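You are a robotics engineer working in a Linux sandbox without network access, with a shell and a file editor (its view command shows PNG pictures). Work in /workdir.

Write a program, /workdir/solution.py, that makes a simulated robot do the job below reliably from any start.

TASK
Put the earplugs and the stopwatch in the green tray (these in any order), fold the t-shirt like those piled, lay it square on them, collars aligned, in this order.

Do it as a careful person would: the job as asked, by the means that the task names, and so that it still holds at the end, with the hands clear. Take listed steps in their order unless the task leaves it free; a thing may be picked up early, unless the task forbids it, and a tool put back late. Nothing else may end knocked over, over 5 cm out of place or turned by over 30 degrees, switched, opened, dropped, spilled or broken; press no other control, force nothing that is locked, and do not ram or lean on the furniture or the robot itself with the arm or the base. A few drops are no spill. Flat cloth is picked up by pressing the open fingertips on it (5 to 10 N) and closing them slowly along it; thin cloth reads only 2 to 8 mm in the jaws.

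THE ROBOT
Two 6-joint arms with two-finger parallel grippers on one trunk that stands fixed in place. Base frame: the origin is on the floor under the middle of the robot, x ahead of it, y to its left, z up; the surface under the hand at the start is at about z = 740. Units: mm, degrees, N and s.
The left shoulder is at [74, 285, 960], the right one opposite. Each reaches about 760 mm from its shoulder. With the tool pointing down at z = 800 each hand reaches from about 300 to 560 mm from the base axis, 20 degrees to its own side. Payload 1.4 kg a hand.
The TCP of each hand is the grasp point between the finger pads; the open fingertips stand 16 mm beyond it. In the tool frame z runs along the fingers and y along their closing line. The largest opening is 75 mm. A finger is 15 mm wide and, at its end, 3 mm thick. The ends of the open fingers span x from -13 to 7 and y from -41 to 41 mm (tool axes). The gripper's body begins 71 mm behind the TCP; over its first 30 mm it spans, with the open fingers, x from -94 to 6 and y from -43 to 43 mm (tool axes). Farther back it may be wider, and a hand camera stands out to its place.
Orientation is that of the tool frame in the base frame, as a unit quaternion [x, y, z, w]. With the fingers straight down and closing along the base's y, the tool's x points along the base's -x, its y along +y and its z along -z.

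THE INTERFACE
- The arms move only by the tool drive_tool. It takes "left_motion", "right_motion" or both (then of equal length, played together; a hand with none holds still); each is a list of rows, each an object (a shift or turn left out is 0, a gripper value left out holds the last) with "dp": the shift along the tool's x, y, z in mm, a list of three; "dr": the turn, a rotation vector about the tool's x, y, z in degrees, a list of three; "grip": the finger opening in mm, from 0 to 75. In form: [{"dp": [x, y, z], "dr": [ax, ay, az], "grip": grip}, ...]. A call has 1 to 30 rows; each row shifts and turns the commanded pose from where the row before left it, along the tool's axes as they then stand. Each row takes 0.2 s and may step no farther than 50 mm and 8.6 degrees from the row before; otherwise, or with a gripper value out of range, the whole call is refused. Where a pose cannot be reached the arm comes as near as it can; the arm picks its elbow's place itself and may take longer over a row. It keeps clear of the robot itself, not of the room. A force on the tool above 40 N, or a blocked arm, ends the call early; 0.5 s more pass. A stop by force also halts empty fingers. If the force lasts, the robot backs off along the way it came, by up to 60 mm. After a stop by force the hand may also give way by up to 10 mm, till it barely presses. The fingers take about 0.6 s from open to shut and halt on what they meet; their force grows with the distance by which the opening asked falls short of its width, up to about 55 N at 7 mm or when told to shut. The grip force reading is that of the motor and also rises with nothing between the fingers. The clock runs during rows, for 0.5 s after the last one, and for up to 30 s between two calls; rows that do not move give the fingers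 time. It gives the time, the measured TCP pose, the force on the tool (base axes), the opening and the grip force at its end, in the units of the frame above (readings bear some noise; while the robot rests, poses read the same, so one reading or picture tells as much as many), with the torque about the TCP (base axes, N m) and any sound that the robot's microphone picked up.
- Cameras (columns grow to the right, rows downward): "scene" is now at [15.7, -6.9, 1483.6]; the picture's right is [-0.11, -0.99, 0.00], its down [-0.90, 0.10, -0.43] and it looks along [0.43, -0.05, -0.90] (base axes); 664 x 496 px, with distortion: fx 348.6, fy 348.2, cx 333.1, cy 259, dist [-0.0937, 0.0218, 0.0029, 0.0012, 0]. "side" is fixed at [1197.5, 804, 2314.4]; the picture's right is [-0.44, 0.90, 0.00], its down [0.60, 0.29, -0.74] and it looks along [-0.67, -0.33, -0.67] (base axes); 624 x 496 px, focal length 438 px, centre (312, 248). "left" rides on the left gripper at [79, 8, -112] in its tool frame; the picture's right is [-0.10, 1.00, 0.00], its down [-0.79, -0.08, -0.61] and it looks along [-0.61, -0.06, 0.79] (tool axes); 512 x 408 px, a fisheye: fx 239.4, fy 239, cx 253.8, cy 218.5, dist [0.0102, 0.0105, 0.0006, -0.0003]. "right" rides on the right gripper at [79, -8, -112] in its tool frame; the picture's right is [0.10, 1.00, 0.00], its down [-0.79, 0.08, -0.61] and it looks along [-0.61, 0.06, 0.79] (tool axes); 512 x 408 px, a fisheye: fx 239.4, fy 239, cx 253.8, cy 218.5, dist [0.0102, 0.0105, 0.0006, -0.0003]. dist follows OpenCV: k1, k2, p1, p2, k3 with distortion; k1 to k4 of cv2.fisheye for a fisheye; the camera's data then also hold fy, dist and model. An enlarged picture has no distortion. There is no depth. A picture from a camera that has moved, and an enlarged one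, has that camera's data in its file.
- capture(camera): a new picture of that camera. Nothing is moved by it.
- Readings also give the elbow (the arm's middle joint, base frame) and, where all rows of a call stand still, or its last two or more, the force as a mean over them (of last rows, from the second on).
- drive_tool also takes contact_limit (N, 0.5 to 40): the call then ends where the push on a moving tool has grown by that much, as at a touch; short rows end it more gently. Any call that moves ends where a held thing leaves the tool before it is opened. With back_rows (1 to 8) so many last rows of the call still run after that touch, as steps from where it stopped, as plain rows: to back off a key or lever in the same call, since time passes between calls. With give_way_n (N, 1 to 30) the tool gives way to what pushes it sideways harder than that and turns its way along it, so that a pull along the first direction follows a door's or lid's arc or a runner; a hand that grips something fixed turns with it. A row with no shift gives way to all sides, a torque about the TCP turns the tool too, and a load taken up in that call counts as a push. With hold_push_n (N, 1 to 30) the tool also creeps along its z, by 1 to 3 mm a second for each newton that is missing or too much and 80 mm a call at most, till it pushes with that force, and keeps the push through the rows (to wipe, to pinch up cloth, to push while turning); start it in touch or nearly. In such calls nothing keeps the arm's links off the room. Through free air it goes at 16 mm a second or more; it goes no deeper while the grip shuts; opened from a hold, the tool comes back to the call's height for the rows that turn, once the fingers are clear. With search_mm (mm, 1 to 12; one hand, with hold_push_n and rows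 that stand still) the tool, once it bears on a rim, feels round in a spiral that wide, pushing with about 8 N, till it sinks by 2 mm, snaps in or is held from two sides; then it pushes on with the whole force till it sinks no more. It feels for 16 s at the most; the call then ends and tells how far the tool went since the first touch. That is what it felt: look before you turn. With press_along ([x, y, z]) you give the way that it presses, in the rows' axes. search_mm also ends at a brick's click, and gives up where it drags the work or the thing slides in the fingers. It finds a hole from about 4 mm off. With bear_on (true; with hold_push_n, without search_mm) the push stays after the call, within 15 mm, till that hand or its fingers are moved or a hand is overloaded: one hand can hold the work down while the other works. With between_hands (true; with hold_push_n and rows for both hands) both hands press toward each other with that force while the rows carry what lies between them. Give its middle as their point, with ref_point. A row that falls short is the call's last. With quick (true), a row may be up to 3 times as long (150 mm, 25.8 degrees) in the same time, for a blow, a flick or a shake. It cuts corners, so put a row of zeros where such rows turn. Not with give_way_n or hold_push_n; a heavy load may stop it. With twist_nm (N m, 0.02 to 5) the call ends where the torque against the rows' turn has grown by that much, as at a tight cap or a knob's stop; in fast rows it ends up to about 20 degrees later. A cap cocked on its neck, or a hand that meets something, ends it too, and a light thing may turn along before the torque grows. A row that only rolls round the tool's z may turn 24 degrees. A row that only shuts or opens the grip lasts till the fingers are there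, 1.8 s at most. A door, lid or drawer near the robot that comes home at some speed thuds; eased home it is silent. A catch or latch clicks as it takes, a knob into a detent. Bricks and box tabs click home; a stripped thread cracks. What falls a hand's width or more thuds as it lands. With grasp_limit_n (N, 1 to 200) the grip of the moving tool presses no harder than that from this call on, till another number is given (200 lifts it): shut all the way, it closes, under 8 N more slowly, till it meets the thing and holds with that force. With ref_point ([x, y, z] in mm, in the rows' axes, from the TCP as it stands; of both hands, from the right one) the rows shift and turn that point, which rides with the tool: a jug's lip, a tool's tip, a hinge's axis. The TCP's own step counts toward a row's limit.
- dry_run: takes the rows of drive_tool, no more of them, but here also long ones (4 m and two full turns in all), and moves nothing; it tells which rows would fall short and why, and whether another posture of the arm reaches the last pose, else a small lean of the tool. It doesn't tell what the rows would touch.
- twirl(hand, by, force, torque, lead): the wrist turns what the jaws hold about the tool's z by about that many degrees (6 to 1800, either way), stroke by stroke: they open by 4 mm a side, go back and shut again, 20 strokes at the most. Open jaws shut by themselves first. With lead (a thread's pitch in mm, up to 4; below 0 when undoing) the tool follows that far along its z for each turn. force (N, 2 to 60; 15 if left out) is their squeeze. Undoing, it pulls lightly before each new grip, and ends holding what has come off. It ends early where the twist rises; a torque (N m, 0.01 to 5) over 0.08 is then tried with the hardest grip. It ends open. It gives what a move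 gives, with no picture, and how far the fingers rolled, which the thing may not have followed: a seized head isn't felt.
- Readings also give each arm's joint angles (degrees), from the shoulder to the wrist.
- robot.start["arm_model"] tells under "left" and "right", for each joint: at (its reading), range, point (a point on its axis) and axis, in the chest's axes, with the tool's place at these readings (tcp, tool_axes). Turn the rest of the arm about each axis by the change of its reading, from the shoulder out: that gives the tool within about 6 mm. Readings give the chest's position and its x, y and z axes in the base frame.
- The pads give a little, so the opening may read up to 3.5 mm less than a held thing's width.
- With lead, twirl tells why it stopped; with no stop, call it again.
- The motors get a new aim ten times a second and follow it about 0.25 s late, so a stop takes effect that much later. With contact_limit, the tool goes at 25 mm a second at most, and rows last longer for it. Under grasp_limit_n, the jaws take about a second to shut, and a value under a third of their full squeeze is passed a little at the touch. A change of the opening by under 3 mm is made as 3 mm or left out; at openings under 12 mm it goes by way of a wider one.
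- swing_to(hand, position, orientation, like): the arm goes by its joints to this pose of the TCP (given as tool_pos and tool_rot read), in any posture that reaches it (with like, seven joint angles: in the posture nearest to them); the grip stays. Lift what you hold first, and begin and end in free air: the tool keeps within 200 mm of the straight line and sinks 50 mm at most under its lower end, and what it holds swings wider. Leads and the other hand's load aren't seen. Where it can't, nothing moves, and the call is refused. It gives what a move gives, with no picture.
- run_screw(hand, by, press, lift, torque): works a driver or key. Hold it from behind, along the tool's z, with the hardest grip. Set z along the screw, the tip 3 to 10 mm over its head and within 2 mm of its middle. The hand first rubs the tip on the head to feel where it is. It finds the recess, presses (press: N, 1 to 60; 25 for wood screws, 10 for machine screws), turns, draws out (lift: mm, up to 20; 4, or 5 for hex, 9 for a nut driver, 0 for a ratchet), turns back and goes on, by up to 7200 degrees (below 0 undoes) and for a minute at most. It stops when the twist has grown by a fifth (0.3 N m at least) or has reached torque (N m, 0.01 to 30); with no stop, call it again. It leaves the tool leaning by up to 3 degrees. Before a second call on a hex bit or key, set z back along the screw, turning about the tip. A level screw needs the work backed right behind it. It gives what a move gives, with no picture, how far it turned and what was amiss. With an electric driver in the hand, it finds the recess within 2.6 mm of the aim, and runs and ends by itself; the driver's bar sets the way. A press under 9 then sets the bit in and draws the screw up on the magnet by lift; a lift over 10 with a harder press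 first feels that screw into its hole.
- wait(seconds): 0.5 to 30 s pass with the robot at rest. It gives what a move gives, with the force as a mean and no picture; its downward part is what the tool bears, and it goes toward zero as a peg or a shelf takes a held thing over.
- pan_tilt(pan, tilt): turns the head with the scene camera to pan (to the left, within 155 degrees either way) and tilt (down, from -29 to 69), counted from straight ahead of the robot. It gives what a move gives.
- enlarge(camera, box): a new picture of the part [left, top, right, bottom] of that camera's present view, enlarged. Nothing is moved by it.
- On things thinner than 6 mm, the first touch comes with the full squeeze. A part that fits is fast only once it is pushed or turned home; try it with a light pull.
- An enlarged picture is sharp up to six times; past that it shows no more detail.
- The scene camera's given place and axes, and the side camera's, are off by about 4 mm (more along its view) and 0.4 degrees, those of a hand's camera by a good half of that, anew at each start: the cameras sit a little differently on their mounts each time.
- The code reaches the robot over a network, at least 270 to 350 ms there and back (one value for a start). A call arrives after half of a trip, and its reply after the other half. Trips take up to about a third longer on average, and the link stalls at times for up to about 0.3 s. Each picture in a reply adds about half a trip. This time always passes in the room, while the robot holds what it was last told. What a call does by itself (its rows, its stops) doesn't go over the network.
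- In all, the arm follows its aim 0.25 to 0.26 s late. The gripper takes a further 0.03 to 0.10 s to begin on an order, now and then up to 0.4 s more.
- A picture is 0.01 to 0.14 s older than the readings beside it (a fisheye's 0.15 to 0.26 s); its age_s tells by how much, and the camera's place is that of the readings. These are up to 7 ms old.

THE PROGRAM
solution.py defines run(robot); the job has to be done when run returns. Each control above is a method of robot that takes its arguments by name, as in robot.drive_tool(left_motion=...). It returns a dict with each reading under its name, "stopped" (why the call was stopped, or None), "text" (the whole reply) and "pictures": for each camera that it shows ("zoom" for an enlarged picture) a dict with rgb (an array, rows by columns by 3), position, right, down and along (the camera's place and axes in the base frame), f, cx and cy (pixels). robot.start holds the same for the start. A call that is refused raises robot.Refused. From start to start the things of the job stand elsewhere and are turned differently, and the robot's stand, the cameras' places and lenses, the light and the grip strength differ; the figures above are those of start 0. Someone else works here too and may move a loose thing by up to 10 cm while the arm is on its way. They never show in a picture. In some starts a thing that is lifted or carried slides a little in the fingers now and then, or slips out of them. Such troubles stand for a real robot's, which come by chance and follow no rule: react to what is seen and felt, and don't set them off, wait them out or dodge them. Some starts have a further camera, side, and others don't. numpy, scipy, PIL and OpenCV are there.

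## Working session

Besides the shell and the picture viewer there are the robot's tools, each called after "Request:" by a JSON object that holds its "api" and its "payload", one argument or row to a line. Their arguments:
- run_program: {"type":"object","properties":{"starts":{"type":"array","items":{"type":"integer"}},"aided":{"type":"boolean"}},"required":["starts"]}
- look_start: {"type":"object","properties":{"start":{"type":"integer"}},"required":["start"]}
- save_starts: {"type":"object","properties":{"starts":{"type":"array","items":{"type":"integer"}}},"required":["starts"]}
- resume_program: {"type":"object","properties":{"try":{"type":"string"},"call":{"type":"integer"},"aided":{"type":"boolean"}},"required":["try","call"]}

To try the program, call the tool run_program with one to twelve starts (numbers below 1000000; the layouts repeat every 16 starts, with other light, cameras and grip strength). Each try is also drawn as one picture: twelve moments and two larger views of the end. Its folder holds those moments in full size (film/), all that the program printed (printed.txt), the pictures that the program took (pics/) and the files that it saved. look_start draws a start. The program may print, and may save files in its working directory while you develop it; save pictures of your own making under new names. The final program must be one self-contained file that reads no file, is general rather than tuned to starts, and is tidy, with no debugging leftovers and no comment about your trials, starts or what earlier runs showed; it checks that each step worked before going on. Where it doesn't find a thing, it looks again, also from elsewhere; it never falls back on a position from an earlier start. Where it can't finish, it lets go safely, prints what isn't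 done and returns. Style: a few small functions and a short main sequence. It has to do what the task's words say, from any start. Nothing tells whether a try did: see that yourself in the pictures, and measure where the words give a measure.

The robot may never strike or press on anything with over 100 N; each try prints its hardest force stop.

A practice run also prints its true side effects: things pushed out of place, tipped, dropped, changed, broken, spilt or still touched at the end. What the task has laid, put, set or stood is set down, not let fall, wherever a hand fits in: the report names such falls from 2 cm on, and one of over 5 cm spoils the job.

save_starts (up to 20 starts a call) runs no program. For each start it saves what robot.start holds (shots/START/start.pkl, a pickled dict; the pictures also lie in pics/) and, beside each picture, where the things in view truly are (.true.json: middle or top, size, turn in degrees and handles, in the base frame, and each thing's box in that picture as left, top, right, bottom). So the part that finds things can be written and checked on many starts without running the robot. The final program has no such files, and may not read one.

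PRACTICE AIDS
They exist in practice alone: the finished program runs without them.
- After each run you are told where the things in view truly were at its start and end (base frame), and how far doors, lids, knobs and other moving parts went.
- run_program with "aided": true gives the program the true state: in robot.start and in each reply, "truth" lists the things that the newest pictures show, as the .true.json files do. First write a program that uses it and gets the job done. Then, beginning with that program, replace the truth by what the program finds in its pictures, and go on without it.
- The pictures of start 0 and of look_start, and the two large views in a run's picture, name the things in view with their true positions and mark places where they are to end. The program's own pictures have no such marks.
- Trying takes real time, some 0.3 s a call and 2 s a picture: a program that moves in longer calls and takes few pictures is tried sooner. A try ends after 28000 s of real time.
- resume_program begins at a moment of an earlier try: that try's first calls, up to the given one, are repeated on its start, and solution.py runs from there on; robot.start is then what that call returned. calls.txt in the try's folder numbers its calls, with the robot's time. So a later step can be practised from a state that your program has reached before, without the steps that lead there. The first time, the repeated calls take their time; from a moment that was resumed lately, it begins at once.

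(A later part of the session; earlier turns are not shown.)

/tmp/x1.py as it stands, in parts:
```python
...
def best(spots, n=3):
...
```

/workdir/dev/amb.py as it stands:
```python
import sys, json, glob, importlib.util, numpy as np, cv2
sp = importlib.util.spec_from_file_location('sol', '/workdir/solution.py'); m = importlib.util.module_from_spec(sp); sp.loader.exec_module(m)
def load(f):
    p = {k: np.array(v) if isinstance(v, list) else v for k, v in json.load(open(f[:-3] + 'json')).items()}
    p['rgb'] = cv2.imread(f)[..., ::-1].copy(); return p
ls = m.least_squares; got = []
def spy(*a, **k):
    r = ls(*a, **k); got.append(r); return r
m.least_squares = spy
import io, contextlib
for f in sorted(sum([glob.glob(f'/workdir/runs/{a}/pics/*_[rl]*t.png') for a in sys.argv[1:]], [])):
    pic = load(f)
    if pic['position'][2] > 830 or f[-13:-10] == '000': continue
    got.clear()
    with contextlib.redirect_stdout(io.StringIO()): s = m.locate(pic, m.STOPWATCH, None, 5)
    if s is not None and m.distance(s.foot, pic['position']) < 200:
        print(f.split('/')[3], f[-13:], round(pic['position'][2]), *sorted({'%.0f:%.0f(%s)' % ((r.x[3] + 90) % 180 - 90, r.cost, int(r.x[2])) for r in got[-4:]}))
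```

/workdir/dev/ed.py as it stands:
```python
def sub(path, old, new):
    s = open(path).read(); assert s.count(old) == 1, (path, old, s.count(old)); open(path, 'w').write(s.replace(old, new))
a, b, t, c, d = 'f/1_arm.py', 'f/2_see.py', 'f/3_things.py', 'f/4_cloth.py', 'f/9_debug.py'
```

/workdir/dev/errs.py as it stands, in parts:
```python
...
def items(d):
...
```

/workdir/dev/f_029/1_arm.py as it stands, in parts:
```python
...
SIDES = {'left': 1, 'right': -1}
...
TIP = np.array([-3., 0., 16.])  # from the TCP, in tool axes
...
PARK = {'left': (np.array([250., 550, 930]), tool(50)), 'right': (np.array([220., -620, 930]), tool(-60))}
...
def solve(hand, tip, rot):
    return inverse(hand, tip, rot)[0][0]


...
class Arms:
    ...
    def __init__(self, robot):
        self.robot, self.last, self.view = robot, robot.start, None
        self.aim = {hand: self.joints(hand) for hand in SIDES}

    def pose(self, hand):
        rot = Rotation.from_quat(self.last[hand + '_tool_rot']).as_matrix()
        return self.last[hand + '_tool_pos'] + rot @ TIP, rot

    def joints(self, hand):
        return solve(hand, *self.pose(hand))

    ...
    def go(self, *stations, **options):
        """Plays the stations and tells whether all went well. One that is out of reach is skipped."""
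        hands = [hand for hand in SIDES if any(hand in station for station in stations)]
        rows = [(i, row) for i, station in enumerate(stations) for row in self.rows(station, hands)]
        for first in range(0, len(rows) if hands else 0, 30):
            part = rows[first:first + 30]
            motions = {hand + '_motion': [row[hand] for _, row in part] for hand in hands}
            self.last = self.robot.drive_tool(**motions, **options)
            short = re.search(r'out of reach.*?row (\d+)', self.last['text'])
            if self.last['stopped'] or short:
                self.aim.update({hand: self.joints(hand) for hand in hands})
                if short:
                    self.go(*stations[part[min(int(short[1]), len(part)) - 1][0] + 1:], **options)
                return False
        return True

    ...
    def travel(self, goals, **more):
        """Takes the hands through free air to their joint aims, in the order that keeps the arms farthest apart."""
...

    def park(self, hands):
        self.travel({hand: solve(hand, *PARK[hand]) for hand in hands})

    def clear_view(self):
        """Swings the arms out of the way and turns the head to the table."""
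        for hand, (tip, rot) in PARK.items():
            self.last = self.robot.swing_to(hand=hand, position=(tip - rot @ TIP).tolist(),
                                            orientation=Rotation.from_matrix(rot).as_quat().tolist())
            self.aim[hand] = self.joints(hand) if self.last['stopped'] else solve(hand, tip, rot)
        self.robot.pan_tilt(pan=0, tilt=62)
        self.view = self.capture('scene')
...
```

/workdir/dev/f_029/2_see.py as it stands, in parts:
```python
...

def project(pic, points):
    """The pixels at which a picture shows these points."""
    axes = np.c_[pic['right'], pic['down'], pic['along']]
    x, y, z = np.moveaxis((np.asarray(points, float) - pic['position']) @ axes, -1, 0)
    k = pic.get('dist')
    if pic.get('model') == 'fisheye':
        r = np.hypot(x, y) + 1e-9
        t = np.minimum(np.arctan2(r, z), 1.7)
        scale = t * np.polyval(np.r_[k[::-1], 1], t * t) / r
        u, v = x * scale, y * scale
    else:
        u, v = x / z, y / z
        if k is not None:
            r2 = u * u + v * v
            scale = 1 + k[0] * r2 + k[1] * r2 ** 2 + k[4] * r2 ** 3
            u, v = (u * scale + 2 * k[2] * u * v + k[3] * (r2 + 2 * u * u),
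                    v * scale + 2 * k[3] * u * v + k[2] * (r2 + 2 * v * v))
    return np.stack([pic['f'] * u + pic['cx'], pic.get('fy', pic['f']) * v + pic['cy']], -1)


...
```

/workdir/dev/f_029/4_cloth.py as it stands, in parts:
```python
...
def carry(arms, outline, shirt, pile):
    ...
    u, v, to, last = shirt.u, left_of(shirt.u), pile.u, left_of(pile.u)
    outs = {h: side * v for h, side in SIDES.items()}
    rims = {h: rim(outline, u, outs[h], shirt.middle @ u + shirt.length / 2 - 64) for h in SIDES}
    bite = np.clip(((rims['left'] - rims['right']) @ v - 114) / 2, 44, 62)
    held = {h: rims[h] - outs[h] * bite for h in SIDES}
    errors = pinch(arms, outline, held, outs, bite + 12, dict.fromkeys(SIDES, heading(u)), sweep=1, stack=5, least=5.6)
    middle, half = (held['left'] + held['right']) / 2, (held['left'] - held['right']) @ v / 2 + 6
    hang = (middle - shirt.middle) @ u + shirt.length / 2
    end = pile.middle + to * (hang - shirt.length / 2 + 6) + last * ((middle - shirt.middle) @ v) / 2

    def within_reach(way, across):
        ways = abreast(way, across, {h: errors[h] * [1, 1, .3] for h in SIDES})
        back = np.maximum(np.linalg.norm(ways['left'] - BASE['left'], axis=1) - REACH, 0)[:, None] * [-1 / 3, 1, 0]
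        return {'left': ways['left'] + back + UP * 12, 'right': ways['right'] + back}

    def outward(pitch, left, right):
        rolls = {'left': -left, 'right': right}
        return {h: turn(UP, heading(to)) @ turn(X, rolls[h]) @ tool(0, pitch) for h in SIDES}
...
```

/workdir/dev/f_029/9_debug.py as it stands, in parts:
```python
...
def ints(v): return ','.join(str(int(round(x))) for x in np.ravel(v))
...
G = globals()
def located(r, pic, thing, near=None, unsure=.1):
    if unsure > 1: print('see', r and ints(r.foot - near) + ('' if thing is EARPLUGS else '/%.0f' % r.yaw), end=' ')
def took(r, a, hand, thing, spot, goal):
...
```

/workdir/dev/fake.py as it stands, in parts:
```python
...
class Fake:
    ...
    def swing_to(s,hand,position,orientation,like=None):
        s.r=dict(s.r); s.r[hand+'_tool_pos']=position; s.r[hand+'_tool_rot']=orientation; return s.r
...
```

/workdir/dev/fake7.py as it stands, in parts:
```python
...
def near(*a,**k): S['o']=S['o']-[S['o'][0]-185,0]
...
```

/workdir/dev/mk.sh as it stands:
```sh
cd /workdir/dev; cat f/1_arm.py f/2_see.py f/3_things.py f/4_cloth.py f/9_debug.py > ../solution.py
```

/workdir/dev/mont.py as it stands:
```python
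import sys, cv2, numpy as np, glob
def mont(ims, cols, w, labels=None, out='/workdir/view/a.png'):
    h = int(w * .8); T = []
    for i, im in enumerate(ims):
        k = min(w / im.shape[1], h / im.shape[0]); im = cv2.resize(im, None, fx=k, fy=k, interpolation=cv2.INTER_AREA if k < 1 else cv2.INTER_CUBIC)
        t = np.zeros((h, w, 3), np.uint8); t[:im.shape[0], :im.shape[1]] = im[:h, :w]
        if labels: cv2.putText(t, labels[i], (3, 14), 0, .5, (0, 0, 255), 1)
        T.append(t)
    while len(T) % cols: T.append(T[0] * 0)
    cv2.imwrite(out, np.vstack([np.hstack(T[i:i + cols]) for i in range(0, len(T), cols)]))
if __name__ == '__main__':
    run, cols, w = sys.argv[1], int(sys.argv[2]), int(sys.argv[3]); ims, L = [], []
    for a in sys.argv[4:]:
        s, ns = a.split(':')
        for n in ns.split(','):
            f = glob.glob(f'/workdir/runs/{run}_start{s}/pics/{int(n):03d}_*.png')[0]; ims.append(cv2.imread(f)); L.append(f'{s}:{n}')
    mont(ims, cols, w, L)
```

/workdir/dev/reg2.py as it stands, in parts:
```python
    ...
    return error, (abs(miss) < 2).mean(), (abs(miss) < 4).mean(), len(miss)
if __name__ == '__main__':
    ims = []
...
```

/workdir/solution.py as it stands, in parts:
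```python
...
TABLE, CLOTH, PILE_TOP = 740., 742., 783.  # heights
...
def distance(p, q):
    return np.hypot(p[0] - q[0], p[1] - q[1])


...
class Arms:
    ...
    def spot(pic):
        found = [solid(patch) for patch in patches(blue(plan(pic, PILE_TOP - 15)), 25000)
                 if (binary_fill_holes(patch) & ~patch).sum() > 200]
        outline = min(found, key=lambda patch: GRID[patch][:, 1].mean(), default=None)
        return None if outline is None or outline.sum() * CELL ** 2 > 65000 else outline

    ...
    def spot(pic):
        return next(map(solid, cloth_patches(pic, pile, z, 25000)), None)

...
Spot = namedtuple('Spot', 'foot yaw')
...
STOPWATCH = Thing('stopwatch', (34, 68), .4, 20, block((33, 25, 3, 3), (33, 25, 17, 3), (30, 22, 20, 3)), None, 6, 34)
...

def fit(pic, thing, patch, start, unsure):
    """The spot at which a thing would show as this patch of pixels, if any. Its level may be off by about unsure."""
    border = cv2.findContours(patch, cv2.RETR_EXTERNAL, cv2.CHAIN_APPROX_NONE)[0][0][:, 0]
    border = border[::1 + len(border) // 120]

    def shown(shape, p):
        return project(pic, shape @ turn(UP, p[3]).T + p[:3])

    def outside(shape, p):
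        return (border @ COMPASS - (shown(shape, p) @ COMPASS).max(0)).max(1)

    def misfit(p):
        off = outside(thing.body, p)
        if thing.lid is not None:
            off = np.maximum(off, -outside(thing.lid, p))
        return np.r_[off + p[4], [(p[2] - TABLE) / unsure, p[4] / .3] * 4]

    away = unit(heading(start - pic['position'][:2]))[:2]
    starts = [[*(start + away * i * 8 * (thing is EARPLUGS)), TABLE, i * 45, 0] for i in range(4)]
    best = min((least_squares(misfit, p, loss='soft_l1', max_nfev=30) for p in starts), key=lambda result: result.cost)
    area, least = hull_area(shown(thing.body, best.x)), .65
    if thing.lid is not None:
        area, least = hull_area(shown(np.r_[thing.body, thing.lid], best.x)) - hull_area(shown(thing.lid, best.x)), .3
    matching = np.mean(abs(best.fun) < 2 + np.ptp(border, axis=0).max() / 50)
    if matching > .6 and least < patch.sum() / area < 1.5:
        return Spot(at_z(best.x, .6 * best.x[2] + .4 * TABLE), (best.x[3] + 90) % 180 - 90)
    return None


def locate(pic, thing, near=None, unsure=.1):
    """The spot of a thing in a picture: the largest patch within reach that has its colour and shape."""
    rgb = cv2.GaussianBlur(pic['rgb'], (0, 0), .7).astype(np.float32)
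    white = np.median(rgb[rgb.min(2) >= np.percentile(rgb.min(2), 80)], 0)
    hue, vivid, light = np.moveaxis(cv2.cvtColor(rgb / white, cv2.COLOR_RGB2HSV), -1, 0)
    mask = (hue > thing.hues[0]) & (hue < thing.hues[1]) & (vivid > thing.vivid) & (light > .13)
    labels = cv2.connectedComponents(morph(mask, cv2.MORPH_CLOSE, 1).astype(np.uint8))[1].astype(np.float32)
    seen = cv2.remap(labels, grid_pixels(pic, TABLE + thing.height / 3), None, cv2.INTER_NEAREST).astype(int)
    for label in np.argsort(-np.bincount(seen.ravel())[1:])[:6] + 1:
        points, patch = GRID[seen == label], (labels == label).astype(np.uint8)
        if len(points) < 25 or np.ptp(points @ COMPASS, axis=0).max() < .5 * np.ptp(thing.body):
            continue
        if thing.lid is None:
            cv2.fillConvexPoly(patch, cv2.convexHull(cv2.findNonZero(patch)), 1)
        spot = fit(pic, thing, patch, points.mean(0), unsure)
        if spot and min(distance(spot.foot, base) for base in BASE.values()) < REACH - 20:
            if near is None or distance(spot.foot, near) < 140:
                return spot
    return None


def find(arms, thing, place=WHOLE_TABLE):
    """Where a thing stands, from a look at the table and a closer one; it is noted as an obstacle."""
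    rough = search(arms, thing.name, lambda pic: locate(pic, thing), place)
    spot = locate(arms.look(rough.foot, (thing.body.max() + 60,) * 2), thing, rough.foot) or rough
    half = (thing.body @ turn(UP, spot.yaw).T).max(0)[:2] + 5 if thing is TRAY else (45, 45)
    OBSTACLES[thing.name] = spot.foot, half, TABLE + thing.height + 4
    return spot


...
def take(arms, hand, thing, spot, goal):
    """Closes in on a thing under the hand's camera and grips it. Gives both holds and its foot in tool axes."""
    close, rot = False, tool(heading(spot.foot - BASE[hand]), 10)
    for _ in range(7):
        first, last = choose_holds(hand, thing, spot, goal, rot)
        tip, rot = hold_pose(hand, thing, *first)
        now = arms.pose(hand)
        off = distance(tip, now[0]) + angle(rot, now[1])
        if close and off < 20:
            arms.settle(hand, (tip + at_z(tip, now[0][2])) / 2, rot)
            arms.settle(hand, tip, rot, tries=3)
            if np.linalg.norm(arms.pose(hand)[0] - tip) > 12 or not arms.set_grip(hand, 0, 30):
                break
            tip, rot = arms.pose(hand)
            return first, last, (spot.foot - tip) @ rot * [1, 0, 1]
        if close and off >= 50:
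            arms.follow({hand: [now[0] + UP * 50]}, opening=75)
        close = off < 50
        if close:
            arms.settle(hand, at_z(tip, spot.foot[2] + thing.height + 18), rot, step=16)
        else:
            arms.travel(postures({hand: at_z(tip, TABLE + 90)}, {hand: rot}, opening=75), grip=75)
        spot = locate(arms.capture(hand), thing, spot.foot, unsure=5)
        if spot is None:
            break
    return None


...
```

```bash
cd /workdir/dev; python - <<'E'
from ed import *
sub(t, '''def fit(pic, thing, patch, start, unsure):
    """The spot at which a thing would show as this patch of pixels, if any. Its level may be off by about unsure."""
    border''', '''def fit(pic, thing, patch, start, expected):
    """The spot at which a thing would show as this patch of pixels, if any.

    A hand's camera is less sure of its own height, and it sees things from so low that their expected turn counts.
    """
    by_hand = pic.get('model') == 'fisheye'
    border''')
sub(t, '''        return np.r_[off + p[4], [(p[2] - TABLE) / unsure, p[4] / .3] * 4]''',
'''        turned = (p[3] - expected.yaw + 90) % 180 - 90 if by_hand and expected else 0
        return np.r_[off + p[4], [(p[2] - TABLE) / (5 if by_hand else .1), p[4] / .3, turned] * 4]''')
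sub(t, '''    matching = np.mean(abs(best.fun) < 2''', '''    matching = np.mean(abs(best.fun[:len(border)]) < 2''')
sub(t, 'def locate(pic, thing, near=None, unsure=.1):', 'def locate(pic, thing, expected=None):')
sub(t, 'points.mean(0), unsure)', 'points.mean(0), expected)')
sub(t, 'if near is None or distance(spot.foot, near) < 140:', 'if not expected or distance(spot.foot, expected.foot) < 140:')
sub(t, 'thing, rough.foot) or rough', 'thing, rough) or rough')
sub(t, 'thing, spot.foot, unsure=5)', 'thing, spot)')
sub(d, '''def located(r, pic, thing, near=None, unsure=.1):
    if unsure > 1: print('see', r and ints(r.foot - near)''', '''def located(r, pic, thing, near=None):
    if near and pic.get('model') == 'fisheye': print('see', r and ints(r.foot - near.foot)''')
E
cat f/[1-4]*.py > ../solution.py
cat > amb2.py <<'E'
exec(open('amb.py').read().split('import io')[0])
for f in sorted(sum([glob.glob(f'/workdir/runs/{a}/pics/*_right.png') for a in sys.argv[4:]], [])):
    pic = load(f)
    if f[-13:-10] == '000' or int(f[-13:-10])>220 or int(f[-13:-10])<70: continue
    got.clear()
    s = m.locate(pic, m.STOPWATCH, m.Spot(np.array([float(sys.argv[1]), float(sys.argv[2]), 730]), float(sys.argv[3])))
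    b = min(got[:4], key=lambda r: r.cost) if got else None
    print(f[-13:], round(pic['position'][2]), s and (s.foot.round(), round(s.yaw)), b and (round(b.cost), b.x.round(1), np.mean(abs(b.fun[:-12])<4).round(2)))
E
python amb2.py 560 -470 -75 029_start75
```

```text
077_right.png 866 (array([ 559., -471.,  728.]), -75) (69, array([ 5.590e+02, -4.714e+02,  7.208e+02,  1.049e+02,  1.000e-01]), np.float64(1.0))
080_right.png 790 (array([ 562., -470.,  731.]), -75) (259, array([ 561.7, -470.3,  725.7,  105.5,    2.3]), np.float64(0.68))
084_right.png 842 (array([ 565., -460.,  736.]), -74) (33, array([ 5.651e+02, -4.597e+02,  7.325e+02,  1.065e+02,  1.000e-01]), np.float64(1.0))
086_right.png 860 (array([ 560., -468.,  729.]), -75) (64, array([ 5.599e+02, -4.681e+02,  7.212e+02,  1.052e+02,  1.000e-01]), np.float64(1.0))
089_right.png 787 None (340, array([ 551.5, -448. ,  733.4,  104. ,   11.9]), np.float64(0.86))
093_right.png 842 (array([ 566., -458.,  736.]), -75) (25, array([ 565.8, -458.2,  733.9,  105.1,    0. ]), np.float64(1.0))
095_right.png 854 (array([ 561., -469.,  729.]), -75) (62, array([ 5.606e+02, -4.690e+02,  7.221e+02,  1.049e+02,  2.000e-01]), np.float64(1.0))
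108_right.png 866 (array([ 559., -472.,  728.]), -75) (75, array([ 5.593e+02, -4.715e+02,  7.205e+02,  1.048e+02,  2.000e-01]), np.float64(1.0))
111_right.png 789 (array([ 560., -471.,  731.]), -75) (143, array([ 560.4, -470.8,  725.5,  105. ,    1. ]), np.float64(0.83))
128_right.png 867 (array([ 556., -471.,  728.]), -75) (74, array([ 5.558e+02, -4.711e+02,  7.204e+02,  1.051e+02,  2.000e-01]), np.float64(1.0))
131_right.png 787 (array([ 556., -468.,  731.]), -75) (253, array([ 556.1, -468.1,  725.6,  105. ,    2.9]), np.float64(0.66))
134_right.png 842 (array([ 562., -457.,  736.]), -76) (24, array([ 562.4, -457. ,  734.1,  104.5,   -0. ]), np.float64(1.0))
137_right.png 861 (array([ 556., -467.,  729.]), -75) (49, array([ 5.556e+02, -4.675e+02,  7.223e+02,  1.046e+02,  1.000e-01]), np.float64(1.0))
139_right.png 787 None (329, array([ 549.5, -450.9,  732.1,  103.7,   10.3]), np.float64(0.82))
142_right.png 842 (array([ 562., -458.,  736.]), -75) (26, array([ 562.2, -458.1,  733.9,  105.2,   -0. ]), np.float64(1.0))
145_right.png 860 (array([ 556., -467.,  730.]), -75) (41, array([ 5.557e+02, -4.670e+02,  7.230e+02,  1.049e+02,  1.000e-01]), np.float64(1.0))
157_right.png 867 (array([ 557., -471.,  728.]), -75) (70, array([ 5.565e+02, -4.708e+02,  7.201e+02,  1.051e+02,  2.000e-01]), np.float64(1.0))
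159_right.png 785 None (378, array([ 559.5, -483.1,  718.7,   91.1,    1. ]), np.float64(0.59))
163_right.png 841 (array([ 562., -457.,  737.]), -75) (27, array([ 562.2, -457.2,  734.7,  104.7,   -0. ]), np.float64(1.0))
165_right.png 860 (array([ 555., -467.,  730.]), -75) (43, array([ 5.555e+02, -4.670e+02,  7.230e+02,  1.052e+02,  1.000e-01]), np.float64(1.0))
167_right.png 789 (array([ 553., -461.,  733.]), -76) (215, array([ 552.9, -461. ,  728.9,  103.8,    4.8]), np.float64(0.87))
171_right.png 841 (array([ 562., -458.,  736.]), -76) (34, array([ 561.7, -457.9,  733.9,  104.1,   -0. ]), np.float64(1.0))
173_right.png 851 (array([ 557., -469.,  729.]), -74) (55, array([ 5.573e+02, -4.691e+02,  7.225e+02,  1.057e+02,  2.000e-01]), np.float64(1.0))
185_right.png 867 (array([ 556., -471.,  728.]), -75) (63, array([ 5.559e+02, -4.710e+02,  7.202e+02,  1.051e+02,  1.000e-01]), np.float64(1.0))
187_right.png 783 None (337, array([ 551. , -454.1,  730.8,  104.7,    9.2]), np.float64(0.82))
191_right.png 842 (array([ 560., -458.,  736.]), -75) (28, array([ 560.3, -458.2,  733.8,  105.5,   -0. ]), np.float64(1.0))
193_right.png 861 (array([ 554., -467.,  730.]), -75) (55, array([ 5.539e+02, -4.669e+02,  7.227e+02,  1.052e+02,  2.000e-01]), np.float64(1.0))
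195_right.png 790 (array([ 557., -482.,  727.]), -88) (330, array([ 5.569e+02, -4.823e+02,  7.185e+02,  9.200e+01,  6.000e-01]), np.float64(0.67))
198_right.png 842 (array([ 560., -459.,  736.]), -74) (30, array([ 559.7, -458.9,  733.7,  105.7,   -0. ]), np.float64(1.0))
201_right.png 861 (array([ 555., -468.,  729.]), -74) (61, array([ 5.553e+02, -4.679e+02,  7.218e+02,  1.060e+02,  1.000e-01]), np.float64(1.0))
213_right.png 866 (array([ 554., -471.,  729.]), -75) (57, array([ 5.536e+02, -4.705e+02,  7.218e+02,  1.046e+02,  1.000e-01]), np.float64(1.0))
215_right.png 791 (array([ 557., -475.,  730.]), -75) (147, array([ 5.568e+02, -4.747e+02,  7.237e+02,  1.050e+02,  4.000e-01]), np.float64(0.85))
```

```bash
cd /workdir/dev; cat > amb3.py <<'E'
exec(open('amb.py').read().split('import io')[0])
from mont import mont
ims=[]
for n in ('080','089','159','195'):
    pic=load(f'/workdir/runs/029_start75/pics/{n}_right.png')
    rgb = cv2.GaussianBlur(pic['rgb'], (0, 0), .7).astype(np.float32)
    white = np.median(rgb[rgb.min(2) >= np.percentile(rgb.min(2), 80)], 0)
    hue, vivid, light = np.moveaxis(cv2.cvtColor(rgb / white, cv2.COLOR_RGB2HSV), -1, 0)
    th=m.STOPWATCH
    mask = (hue > th.hues[0]) & (hue < th.hues[1]) & (vivid > th.vivid) & (light > .13)
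    sl=np.s_[90:230,180:355]
    ims+= [pic['rgb'][sl][...,::-1].copy(), cv2.cvtColor((mask[sl]*255).astype(np.uint8),cv2.COLOR_GRAY2BGR), cv2.applyColorMap((vivid[sl]*255).clip(0,255).astype(np.uint8),cv2.COLORMAP_JET)]
    print(n,white,[ (int(hue[y,238]),round(float(vivid[y,238]),2)) for y in range(120,200,6)])
mont(ims,6,260)
E
python amb3.py
```

```text
080 [237. 226. 205.] [(44, 0.79), (43, 0.82), (44, 0.83), (43, 0.81), (45, 0.91), (46, 0.88), (43, 0.41), (82, 0.1), (53, 0.22), (34, 0.43), (230, 0.01), (167, 0.1), (177, 0.15), (177, 0.14)]
089 [254. 243. 221.] [(40, 0.22), (41, 0.45), (44, 0.77), (43, 0.82), (43, 0.82), (43, 0.8), (45, 0.88), (44, 0.77), (43, 0.32), (68, 0.12), (27, 0.5), (199, 0.03), (178, 0.14), (178, 0.13)]
159 [246. 235. 213.] [(43, 0.18), (37, 0.3), (43, 0.84), (43, 0.82), (44, 0.79), (44, 0.81), (45, 0.9), (46, 0.9), (43, 0.41), (128, 0.07), (37, 0.36), (353, 0.08), (175, 0.13), (181, 0.14)]
195 [227. 217. 197.] [(37, 0.48), (44, 0.81), (44, 0.81), (44, 0.81), (43, 0.79), (46, 0.89), (44, 0.76), (44, 0.32), (107, 0.08), (32, 0.4), (341, 0.04), (163, 0.07), (177, 0.14), (175, 0.14)]
```

View /workdir/view/a.png

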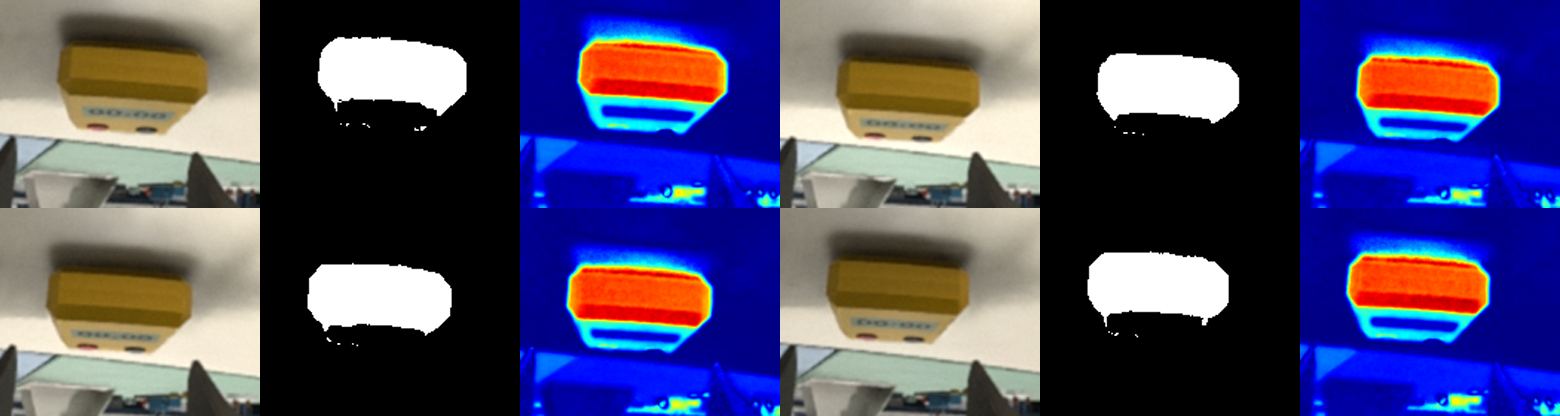

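```bash
cd /workdir/dev; cp ../solution.py /tmp/old_sol.py; python - <<'E'
from ed import *
sub(t, '''    mask = (hue > thing.hues[0]) & (hue < thing.hues[1]) & (vivid > thing.vivid) & (light > .13)
''', '''    glaring = (vivid * light > .19) & (thing is STOPWATCH)
    mask = (hue > thing.hues[0]) & (hue < thing.hues[1]) & ((vivid > thing.vivid) | glaring) & (light > .13)
''')
E
cat f/[1-4]*.py > ../solution.py; python amb2.py 560 -470 -75 029_start75 | grep -E " (78|79). " | cut -c1-200
cat > amb4.py <<'E'
import sys, json, glob, importlib.util, numpy as np, cv2
from multiprocessing import Pool
def mod(p):
    sp = importlib.util.spec_from_file_location('sol', p); m = importlib.util.module_from_spec(sp); sp.loader.exec_module(m); return m
a, b = mod('/tmp/old_sol.py'), mod('/workdir/solution.py')
def load(f):
    p = {k: np.array(v) if isinstance(v, list) else v for k, v in json.load(open(f[:-3] + 'json')).items()}
    p['rgb'] = cv2.imread(f)[..., ::-1].copy(); return p
def job(f):
    cv2.setNumThreads(1)
    pic = load(f); return f, *[(s and (*s.foot, s.yaw)) for s in (a.locate(pic, a.STOPWATCH), b.locate(pic, b.STOPWATCH))]
if __name__ == '__main__':
    fs = [f for r in sys.argv[1:] for f in glob.glob(f'/workdir/runs/{r}_start*/pics/*.png') if 4 < int(f.split('/')[-1][:3]) < 125 and 'scene' not in f]
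    print(len(fs)); n = 0
    with Pool() as p:
        for f, x, y in p.imap(job, sorted(fs), 8):
            if x and y:
                n += 1; d = np.subtract(y, x); d[3] = (d[3] + 90) % 180 - 90
                if abs(d).max() > 2.5: print(f[14:], d.round(1), np.round(y))
            elif x or y: print(f[14:], x and np.round(x), y and np.round(y))
    print(n)
E
nproc; OMP_NUM_THREADS=1 timeout 570 python amb4.py 029 026
```

```text
080_right.png 790 (array([ 562., -471.,  732.]), -74) (45, array([ 5.619e+02, -4.710e+02,  7.270e+02,  1.058e+02,  1.000e-01]), np.float64(0.96))
089_right.png 787 (array([ 561., -472.,  732.]), -75) (44, array([ 5.607e+02, -4.723e+02,  7.260e+02,  1.053e+02,  2.000e-01]), np.float64(1.0))
111_right.png 789 (array([ 560., -470.,  732.]), -75) (48, array([ 5.604e+02, -4.705e+02,  7.265e+02,  1.050e+02,  1.000e-01]), np.float64(0.96))
131_right.png 787 (array([ 557., -471.,  732.]), -75) (60, array([ 5.573e+02, -4.706e+02,  7.263e+02,  1.050e+02,  1.000e-01]), np.float64(0.98))
139_right.png 787 (array([ 558., -471.,  732.]), -75) (50, array([ 5.575e+02, -4.713e+02,  7.262e+02,  1.053e+02,  2.000e-01]), np.float64(0.99))
159_right.png 785 (array([ 558., -472.,  732.]), -74) (45, array([ 5.581e+02, -4.721e+02,  7.260e+02,  1.059e+02,  1.000e-01]), np.float64(1.0))
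167_right.png 789 (array([ 557., -471.,  732.]), -75) (45, array([ 5.571e+02, -4.713e+02,  7.259e+02,  1.048e+02,  2.000e-01]), np.float64(0.99))
187_right.png 783 (array([ 558., -472.,  732.]), -75) (50, array([ 557.8, -471.7,  726.7,  105.4,    0. ]), np.float64(1.0))
195_right.png 790 (array([ 555., -471.,  732.]), -75) (49, array([ 5.554e+02, -4.709e+02,  7.259e+02,  1.049e+02,  1.000e-01]), np.float64(0.98))
215_right.png 791 (array([ 556., -471.,  732.]), -73) (51, array([ 5.562e+02, -4.711e+02,  7.264e+02,  1.066e+02,  2.000e-01]), np.float64(1.0))
2
1067
026_start55/pics/007_zoom.png [ 1.7 -0.8  0.   3.8] [ 695. -324.  740.    0.]
026_start55/pics/055_left.png [ -0.1   0.5   0.2 -79.8] [ 696. -301.  739.    8.]
026_start56/pics/058_left.png [-1.   0.7  0.9  3.8] [536. 474. 773.   3.]
026_start59/pics/114_left.png [585. 470. 774.   1.] None
026_start61/pics/022_right.png [ 0.9  2.8  1.4 -0.1] [ 510. -527.  736.  -89.]
026_start62/pics/022_right.png [-2.8 -4.1  3.  -0.4] [ 556. -411.  734.  -40.]
026_start62/pics/046_left.png None [ 530. -498.  740.  -56.]
026_start62/pics/048_left.png [-1.3  4.8  1.5  3.9] [ 519. -478.  741.  -48.]
026_start64/pics/019_right.png [-1.1  2.8  3.  -2.1] [ 503. -395.  739.  -79.]
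026_start65/pics/005_zoom.png [ 1.5 -0.1  0.  -3.6] [ 561. -240.  740.   -4.]
026_start65/pics/007_zoom.png [ 1.6 -0.3  0.  -3.6] [ 561. -240.  740.   -4.]
026_start65/pics/008_zoom.png [0.3 0.9 0.  4.1] [ 558. -242.  740.   -2.]
026_start65/pics/009_zoom.png [ 1.5 -0.2  0.  -3.6] [ 561. -240.  740.   -4.]
026_start65/pics/014_zoom.png [ 1.5 -0.2  0.  -3.6] [ 561. -240.  740.   -4.]
026_start65/pics/015_zoom.png [ 0.3  0.9 -0.   4.1] [ 558. -242.  740.   -2.]
026_start65/pics/022_right.png [-0.8  0.4  0.7  2.5] [ 562. -231.  738.    1.]
026_start65/pics/040_zoom.png [ 1.5 -0.3  0.  -3.6] [ 561. -239.  740.   -4.]
026_start65/pics/047_left.png [-3.8  6.4  2.  -6.4] [ 566. -250.  741.  -13.]
026_start65/pics/050_left.png [-6.3  9.3  2.2 -1.2] [ 561. -241.  741.   -9.]
026_start65/pics/072_zoom.png [ 1.5 -0.2  0.  -3.6] [ 561. -239.  740.   -4.]
026_start73/pics/006_zoom.png [ 1.  -0.9  0.   3.4] [ 537. -455.  740.   29.]
026_start73/pics/008_zoom.png [ 1.1 -1.   0.   3.4] [ 537. -455.  740.   29.]
026_start73/pics/010_zoom.png [ 1.  -0.9  0.   3.4] [ 537. -455.  740.   29.]
026_start73/pics/013_zoom.png [ 0.8 -0.4  0.   3.1] [ 537. -454.  740.   29.]
026_start73/pics/015_zoom.png [ 1.  -0.9  0.   3.4] [ 537. -455.  740.   29.]
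026_start73/pics/105_left.png None [543. 476. 709.  85.]
026_start74/pics/019_right.png [-1.7 -2.9  2.1 -0.3] [ 521. -428.  740.   48.]
026_start74/pics/074_zoom.png [-0.  -0.3  0.  -2.7] [534. 469. 740.   0.]
026_start76/pics/019_right.png [-2.7  0.3  3.1 -0.3] [ 537. -366.  743.   -1.]
026_start76/pics/124_zoom.png None [545. 362. 740.  -4.]
026_start77/pics/071_zoom.png [ 0.1 -0.  -0.  -3.1] [544. 324. 740.  -3.]
029_start62/pics/021_right.png [-1.  -1.   1.1  3.6] [ 551. -410.  736.  -41.]
029_start62/pics/046_left.png None [ 527. -500.  739.  -64.]
029_start62/pics/048_left.png [-2.4  6.5  1.8  4.7] [ 518. -477.  741.  -47.]
029_start66/pics/056_left.png [156.1 275.5 -32.9 -10.9] [691. 603. 739. -13.]
029_start66/pics/067_zoom.png [-0.  -0.   0.   2.6] [539. 328. 740.  -0.]
029_start66/pics/103_left.png [14.3  4.9 -4.8 -8.1] [565. 345. 730. -10.]
029_start66/pics/124_zoom.png [531. 323. 740.  85.] None
029_start68/pics/019_right.png [-1.6 -0.4  1.9 -3. ] [ 544. -402.  738.  -87.]
029_start68/pics/046_left.png [-1.2  4.7  1.5  5.2] [ 581. -456.  741.  -86.]
029_start68/pics/048_left.png [-3.   5.   1.4 -3.5] [ 582. -449.  741.  -83.]
029_start68/pics/064_zoom.png [ 1.5 -0.3  0.  -3.3] [ 545. -404.  740.  -86.]
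029_start68/pics/077_right.png [-0.4  2.6  2.7 -0.1] [ 543. -407.  733.  -83.]
029_start71/pics/005_zoom.png [ 0.2 -0.3  0.   3. ] [ 709. -322.  740.   -1.]
029_start71/pics/007_zoom.png [ 0.2 -0.2  0.   3. ] [ 709. -322.  740.   -1.]
029_start71/pics/014_zoom.png [ 0.2 -0.3  0.   4. ] [ 709. -322.  740.   -0.]
029_start71/pics/055_left.png [   25.5 -1004.3    13.9    83. ] [ 715. -303.  738.  -55.]
029_start71/pics/064_zoom.png [ 0.2 -0.2  0.   3. ] [ 709. -322.  740.   -1.]
029_start71/pics/069_zoom.png [ 0.2 -0.5  0.   4. ] [ 709. -322.  740.   -0.]
029_start71/pics/071_zoom.png [ 0.3 -0.2  0.   3. ] [ 709. -322.  740.   -1.]
029_start71/pics/079_right.png [ 4.3 -0.3 -0.7 -2. ] [ 711. -328.  744.   -0.]
029_start75/pics/077_right.png [-0.9  2.8  2.  -1.5] [ 558. -469.  731.  -75.]
029_start75/pics/080_right.png [ -8.4  19.6   9.  -87.5] [ 562. -471.  732.  -74.]
029_start75/pics/086_right.png [-0.7  2.8  2.1  0.6] [ 559. -465.  731.  -74.]
029_start75/pics/089_right.png [-9.6 23.5  9.4 87.3] [ 561. -472.  732.  -74.]
029_start75/pics/108_right.png [-0.7  2.7  2.1 -0. ] [ 559. -469.  730.  -75.]
029_start79/pics/074_zoom.png [-0.2 -0.1 -0.   3.6] [536. 469. 740.   4.]
029_start83/pics/056_left.png [545. 466. 775.  -2.] None
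029_start86/pics/059_left.png None [533. 472. 772.   3.]
029_start86/pics/069_zoom.png [-0.  -0.  -0.   2.5] [541. 473. 740.  -1.]
029_start90/pics/019_right.png [-1.7 -2.6  2.1 -0.1] [ 520. -428.  741.   48.]
029_start90/pics/078_left.png [ 8.4 -0.7 -5.7 -0.9] [541. 462. 768.  -0.]
029_start90/pics/087_zoom.png [ 0.1  0.2 -0.   2.5] [541. 467. 740.   3.]
029_start90/pics/091_zoom.png [ 0.  -0.1 -0.   3.6] [541. 467. 740.   4.]
029_start90/pics/093_zoom.png [-0.  -0.   0.  -3.6] [541. 467. 740.   0.]
029_start90/pics/110_zoom.png [ 0.  -0.1 -0.   3.6] [541. 467. 740.   4.]
029_start90/pics/114_zoom.png [ 0.  -0.1 -0.   3.6] [541. 467. 740.   4.]
755
```

```bash
cd /workdir/dev; python - <<'E'
from ed import *
sub(t, '''    glaring = (vivid * light > .19) & (thing is STOPWATCH)
''', '''    glaring = (vivid * light > .19) & (thing is STOPWATCH and by_hand(pic))
''')
sub(t, '''    by_hand = pic.get('model') == 'fisheye'
''', '')
sub(t, 'if by_hand and expected else 0', 'if by_hand(pic) and expected else 0')
sub(t, '(5 if by_hand else .1)', '(5 if by_hand(pic) else .1)')
sub(b, '''def project(pic, points):''', '''def by_hand(pic):
    return pic.get('model') == 'fisheye'


def project(pic, points):''')
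sub(b, '''    if pic.get('model') == 'fisheye':
        r =''', '''    if by_hand(pic):
        r =''')
sub(a, '''        self.robot, self.last, self.view = robot, robot.start, None
''', '''        self.robot, self.last, self.view, self.adrift = robot, robot.start, None, set(SIDES)
''')
sub(a, '''                self.aim.update({hand: self.joints(hand) for hand in hands})
                if short:''', '''                halted = SIDES if self.last['stopped'] else hands  # a stop resets the idle hand's aim as well
                self.aim.update({hand: self.joints(hand) for hand in halted})
                self.adrift.update(halted)
                if short:''')
sub(a, '''    def park(self, hands):
        self.travel({hand: solve(hand, *PARK[hand]) for hand in hands})

    def clear_view(self):
        """Swings the arms out of the way and turns the head to the table."""
        for hand, (tip, rot) in PARK.items():
            self.last = self.robot.swing_to(hand=hand, position=(tip - rot @ TIP).tolist(),
                                            orientation=Rotation.from_matrix(rot).as_quat().tolist())
            self.aim[hand] = self.joints(hand) if self.last['stopped'] else solve(hand, tip, rot)
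        self.robot''', '''    def home(self):
        """Swings each hand whose aim isn't known exactly to its parking pose."""
        for hand in sorted(self.adrift):
            tip, rot = PARK[hand]
            self.last = self.robot.swing_to(hand=hand, position=(tip - rot @ TIP).tolist(),
                                            orientation=Rotation.from_matrix(rot).as_quat().tolist())
            self.aim[hand] = self.joints(hand) if self.last['stopped'] else solve(hand, tip, rot)
        self.adrift.clear()

    def park(self, hands):
        self.travel({hand: solve(hand, *PARK[hand]) for hand in hands})
        self.home()

    def clear_view(self):
        """Swings the arms out of the way and turns the head to the table."""
        self.home()
        self.robot''')
E
grep -n "park(" f/*.py; sh mk.sh; python fake8.py 10 7 2>&1 | tail -12
```

```text
f/1_arm.py:347:    def park(self, hands):
f/2_see.py:85:            arms.park([hand])
f/3_things.py:181:    arms.park([hand])
f/4_cloth.py:78:        arms.park(ways)
f/4_cloth.py:113:    arms.park(SIDES)
f/4_cloth.py:127:    arms.park([hand])
f/4_cloth.py:140:    arms.park([hand])
f/4_cloth.py:199:    arms.park(SIDES)
f/4_cloth.py:267:    arms.park(['left'])
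f/4_cloth.py:310:    arms.park(SIDES)
T 309 cpu 44 apart 42 {'jar': array([-40.,   2.,   0.]), 'sw': array([36., -3.,  0.])}

== 7
pile 306,-374,10,200 see 0,0,0 see 0,0,0 | r earp 561,-399 0,24>0,24 gap 48 off 0,0,0 put 274,209,740 off -3,-6,-16 F 0
[drop -15 tilt 1] see 0,0,0 see 0,0,0 | l earp 271,202 0,0>-12,0 gap 48 off 0,0,0 put 466,371,740 off -1,-1,-12 F 0
[drop -12 tilt 0] see -4,0,2/-0 see 1,0,-1/-0 | r stop 697,-322 0,44>0,44 gap 48 off 0,0,0 put 274,209,740 off -4,-9,-19 F 0
[drop -19 tilt 2] see 1,2,3/69 see 0,0,-1/69 | l stop 271,202 -88,8>-8,8 gap 48 off 0,0,0 put 542,370,740 off -3,0,-13 F 0
[drop -15 tilt 1] sleeve 4 sleeve 4 strip 683,-12,205 collar 4 4 
packet 414,-51,179,233,211 _round 4 
packet 335,-11,-12,232,210 pile 306,-374,10,200 [l4 r4] [l4 r4] [l4 r4] [l4 r4]  4 4 0,0,1 0,-1,1 
packet 305,-384,11,229,199 
T 307 cpu 47 apart 36 {'jar': array([-40.,   1.,   0.]), 'sw': array([36., -0.,  0.])}
```

```bash
cd /workdir/dev; python - <<'E'
from ed import *
sub(c, "last * ((middle - shirt.middle) @ v) / 2\n", "last * ((middle - shirt.middle) @ v / 2 - 5)\n")
E
sh mk.sh; rm -rf f_031; cp -r f f_031; awk 'length>120' f/[1-4]*.py
```

```text
(no output)
```

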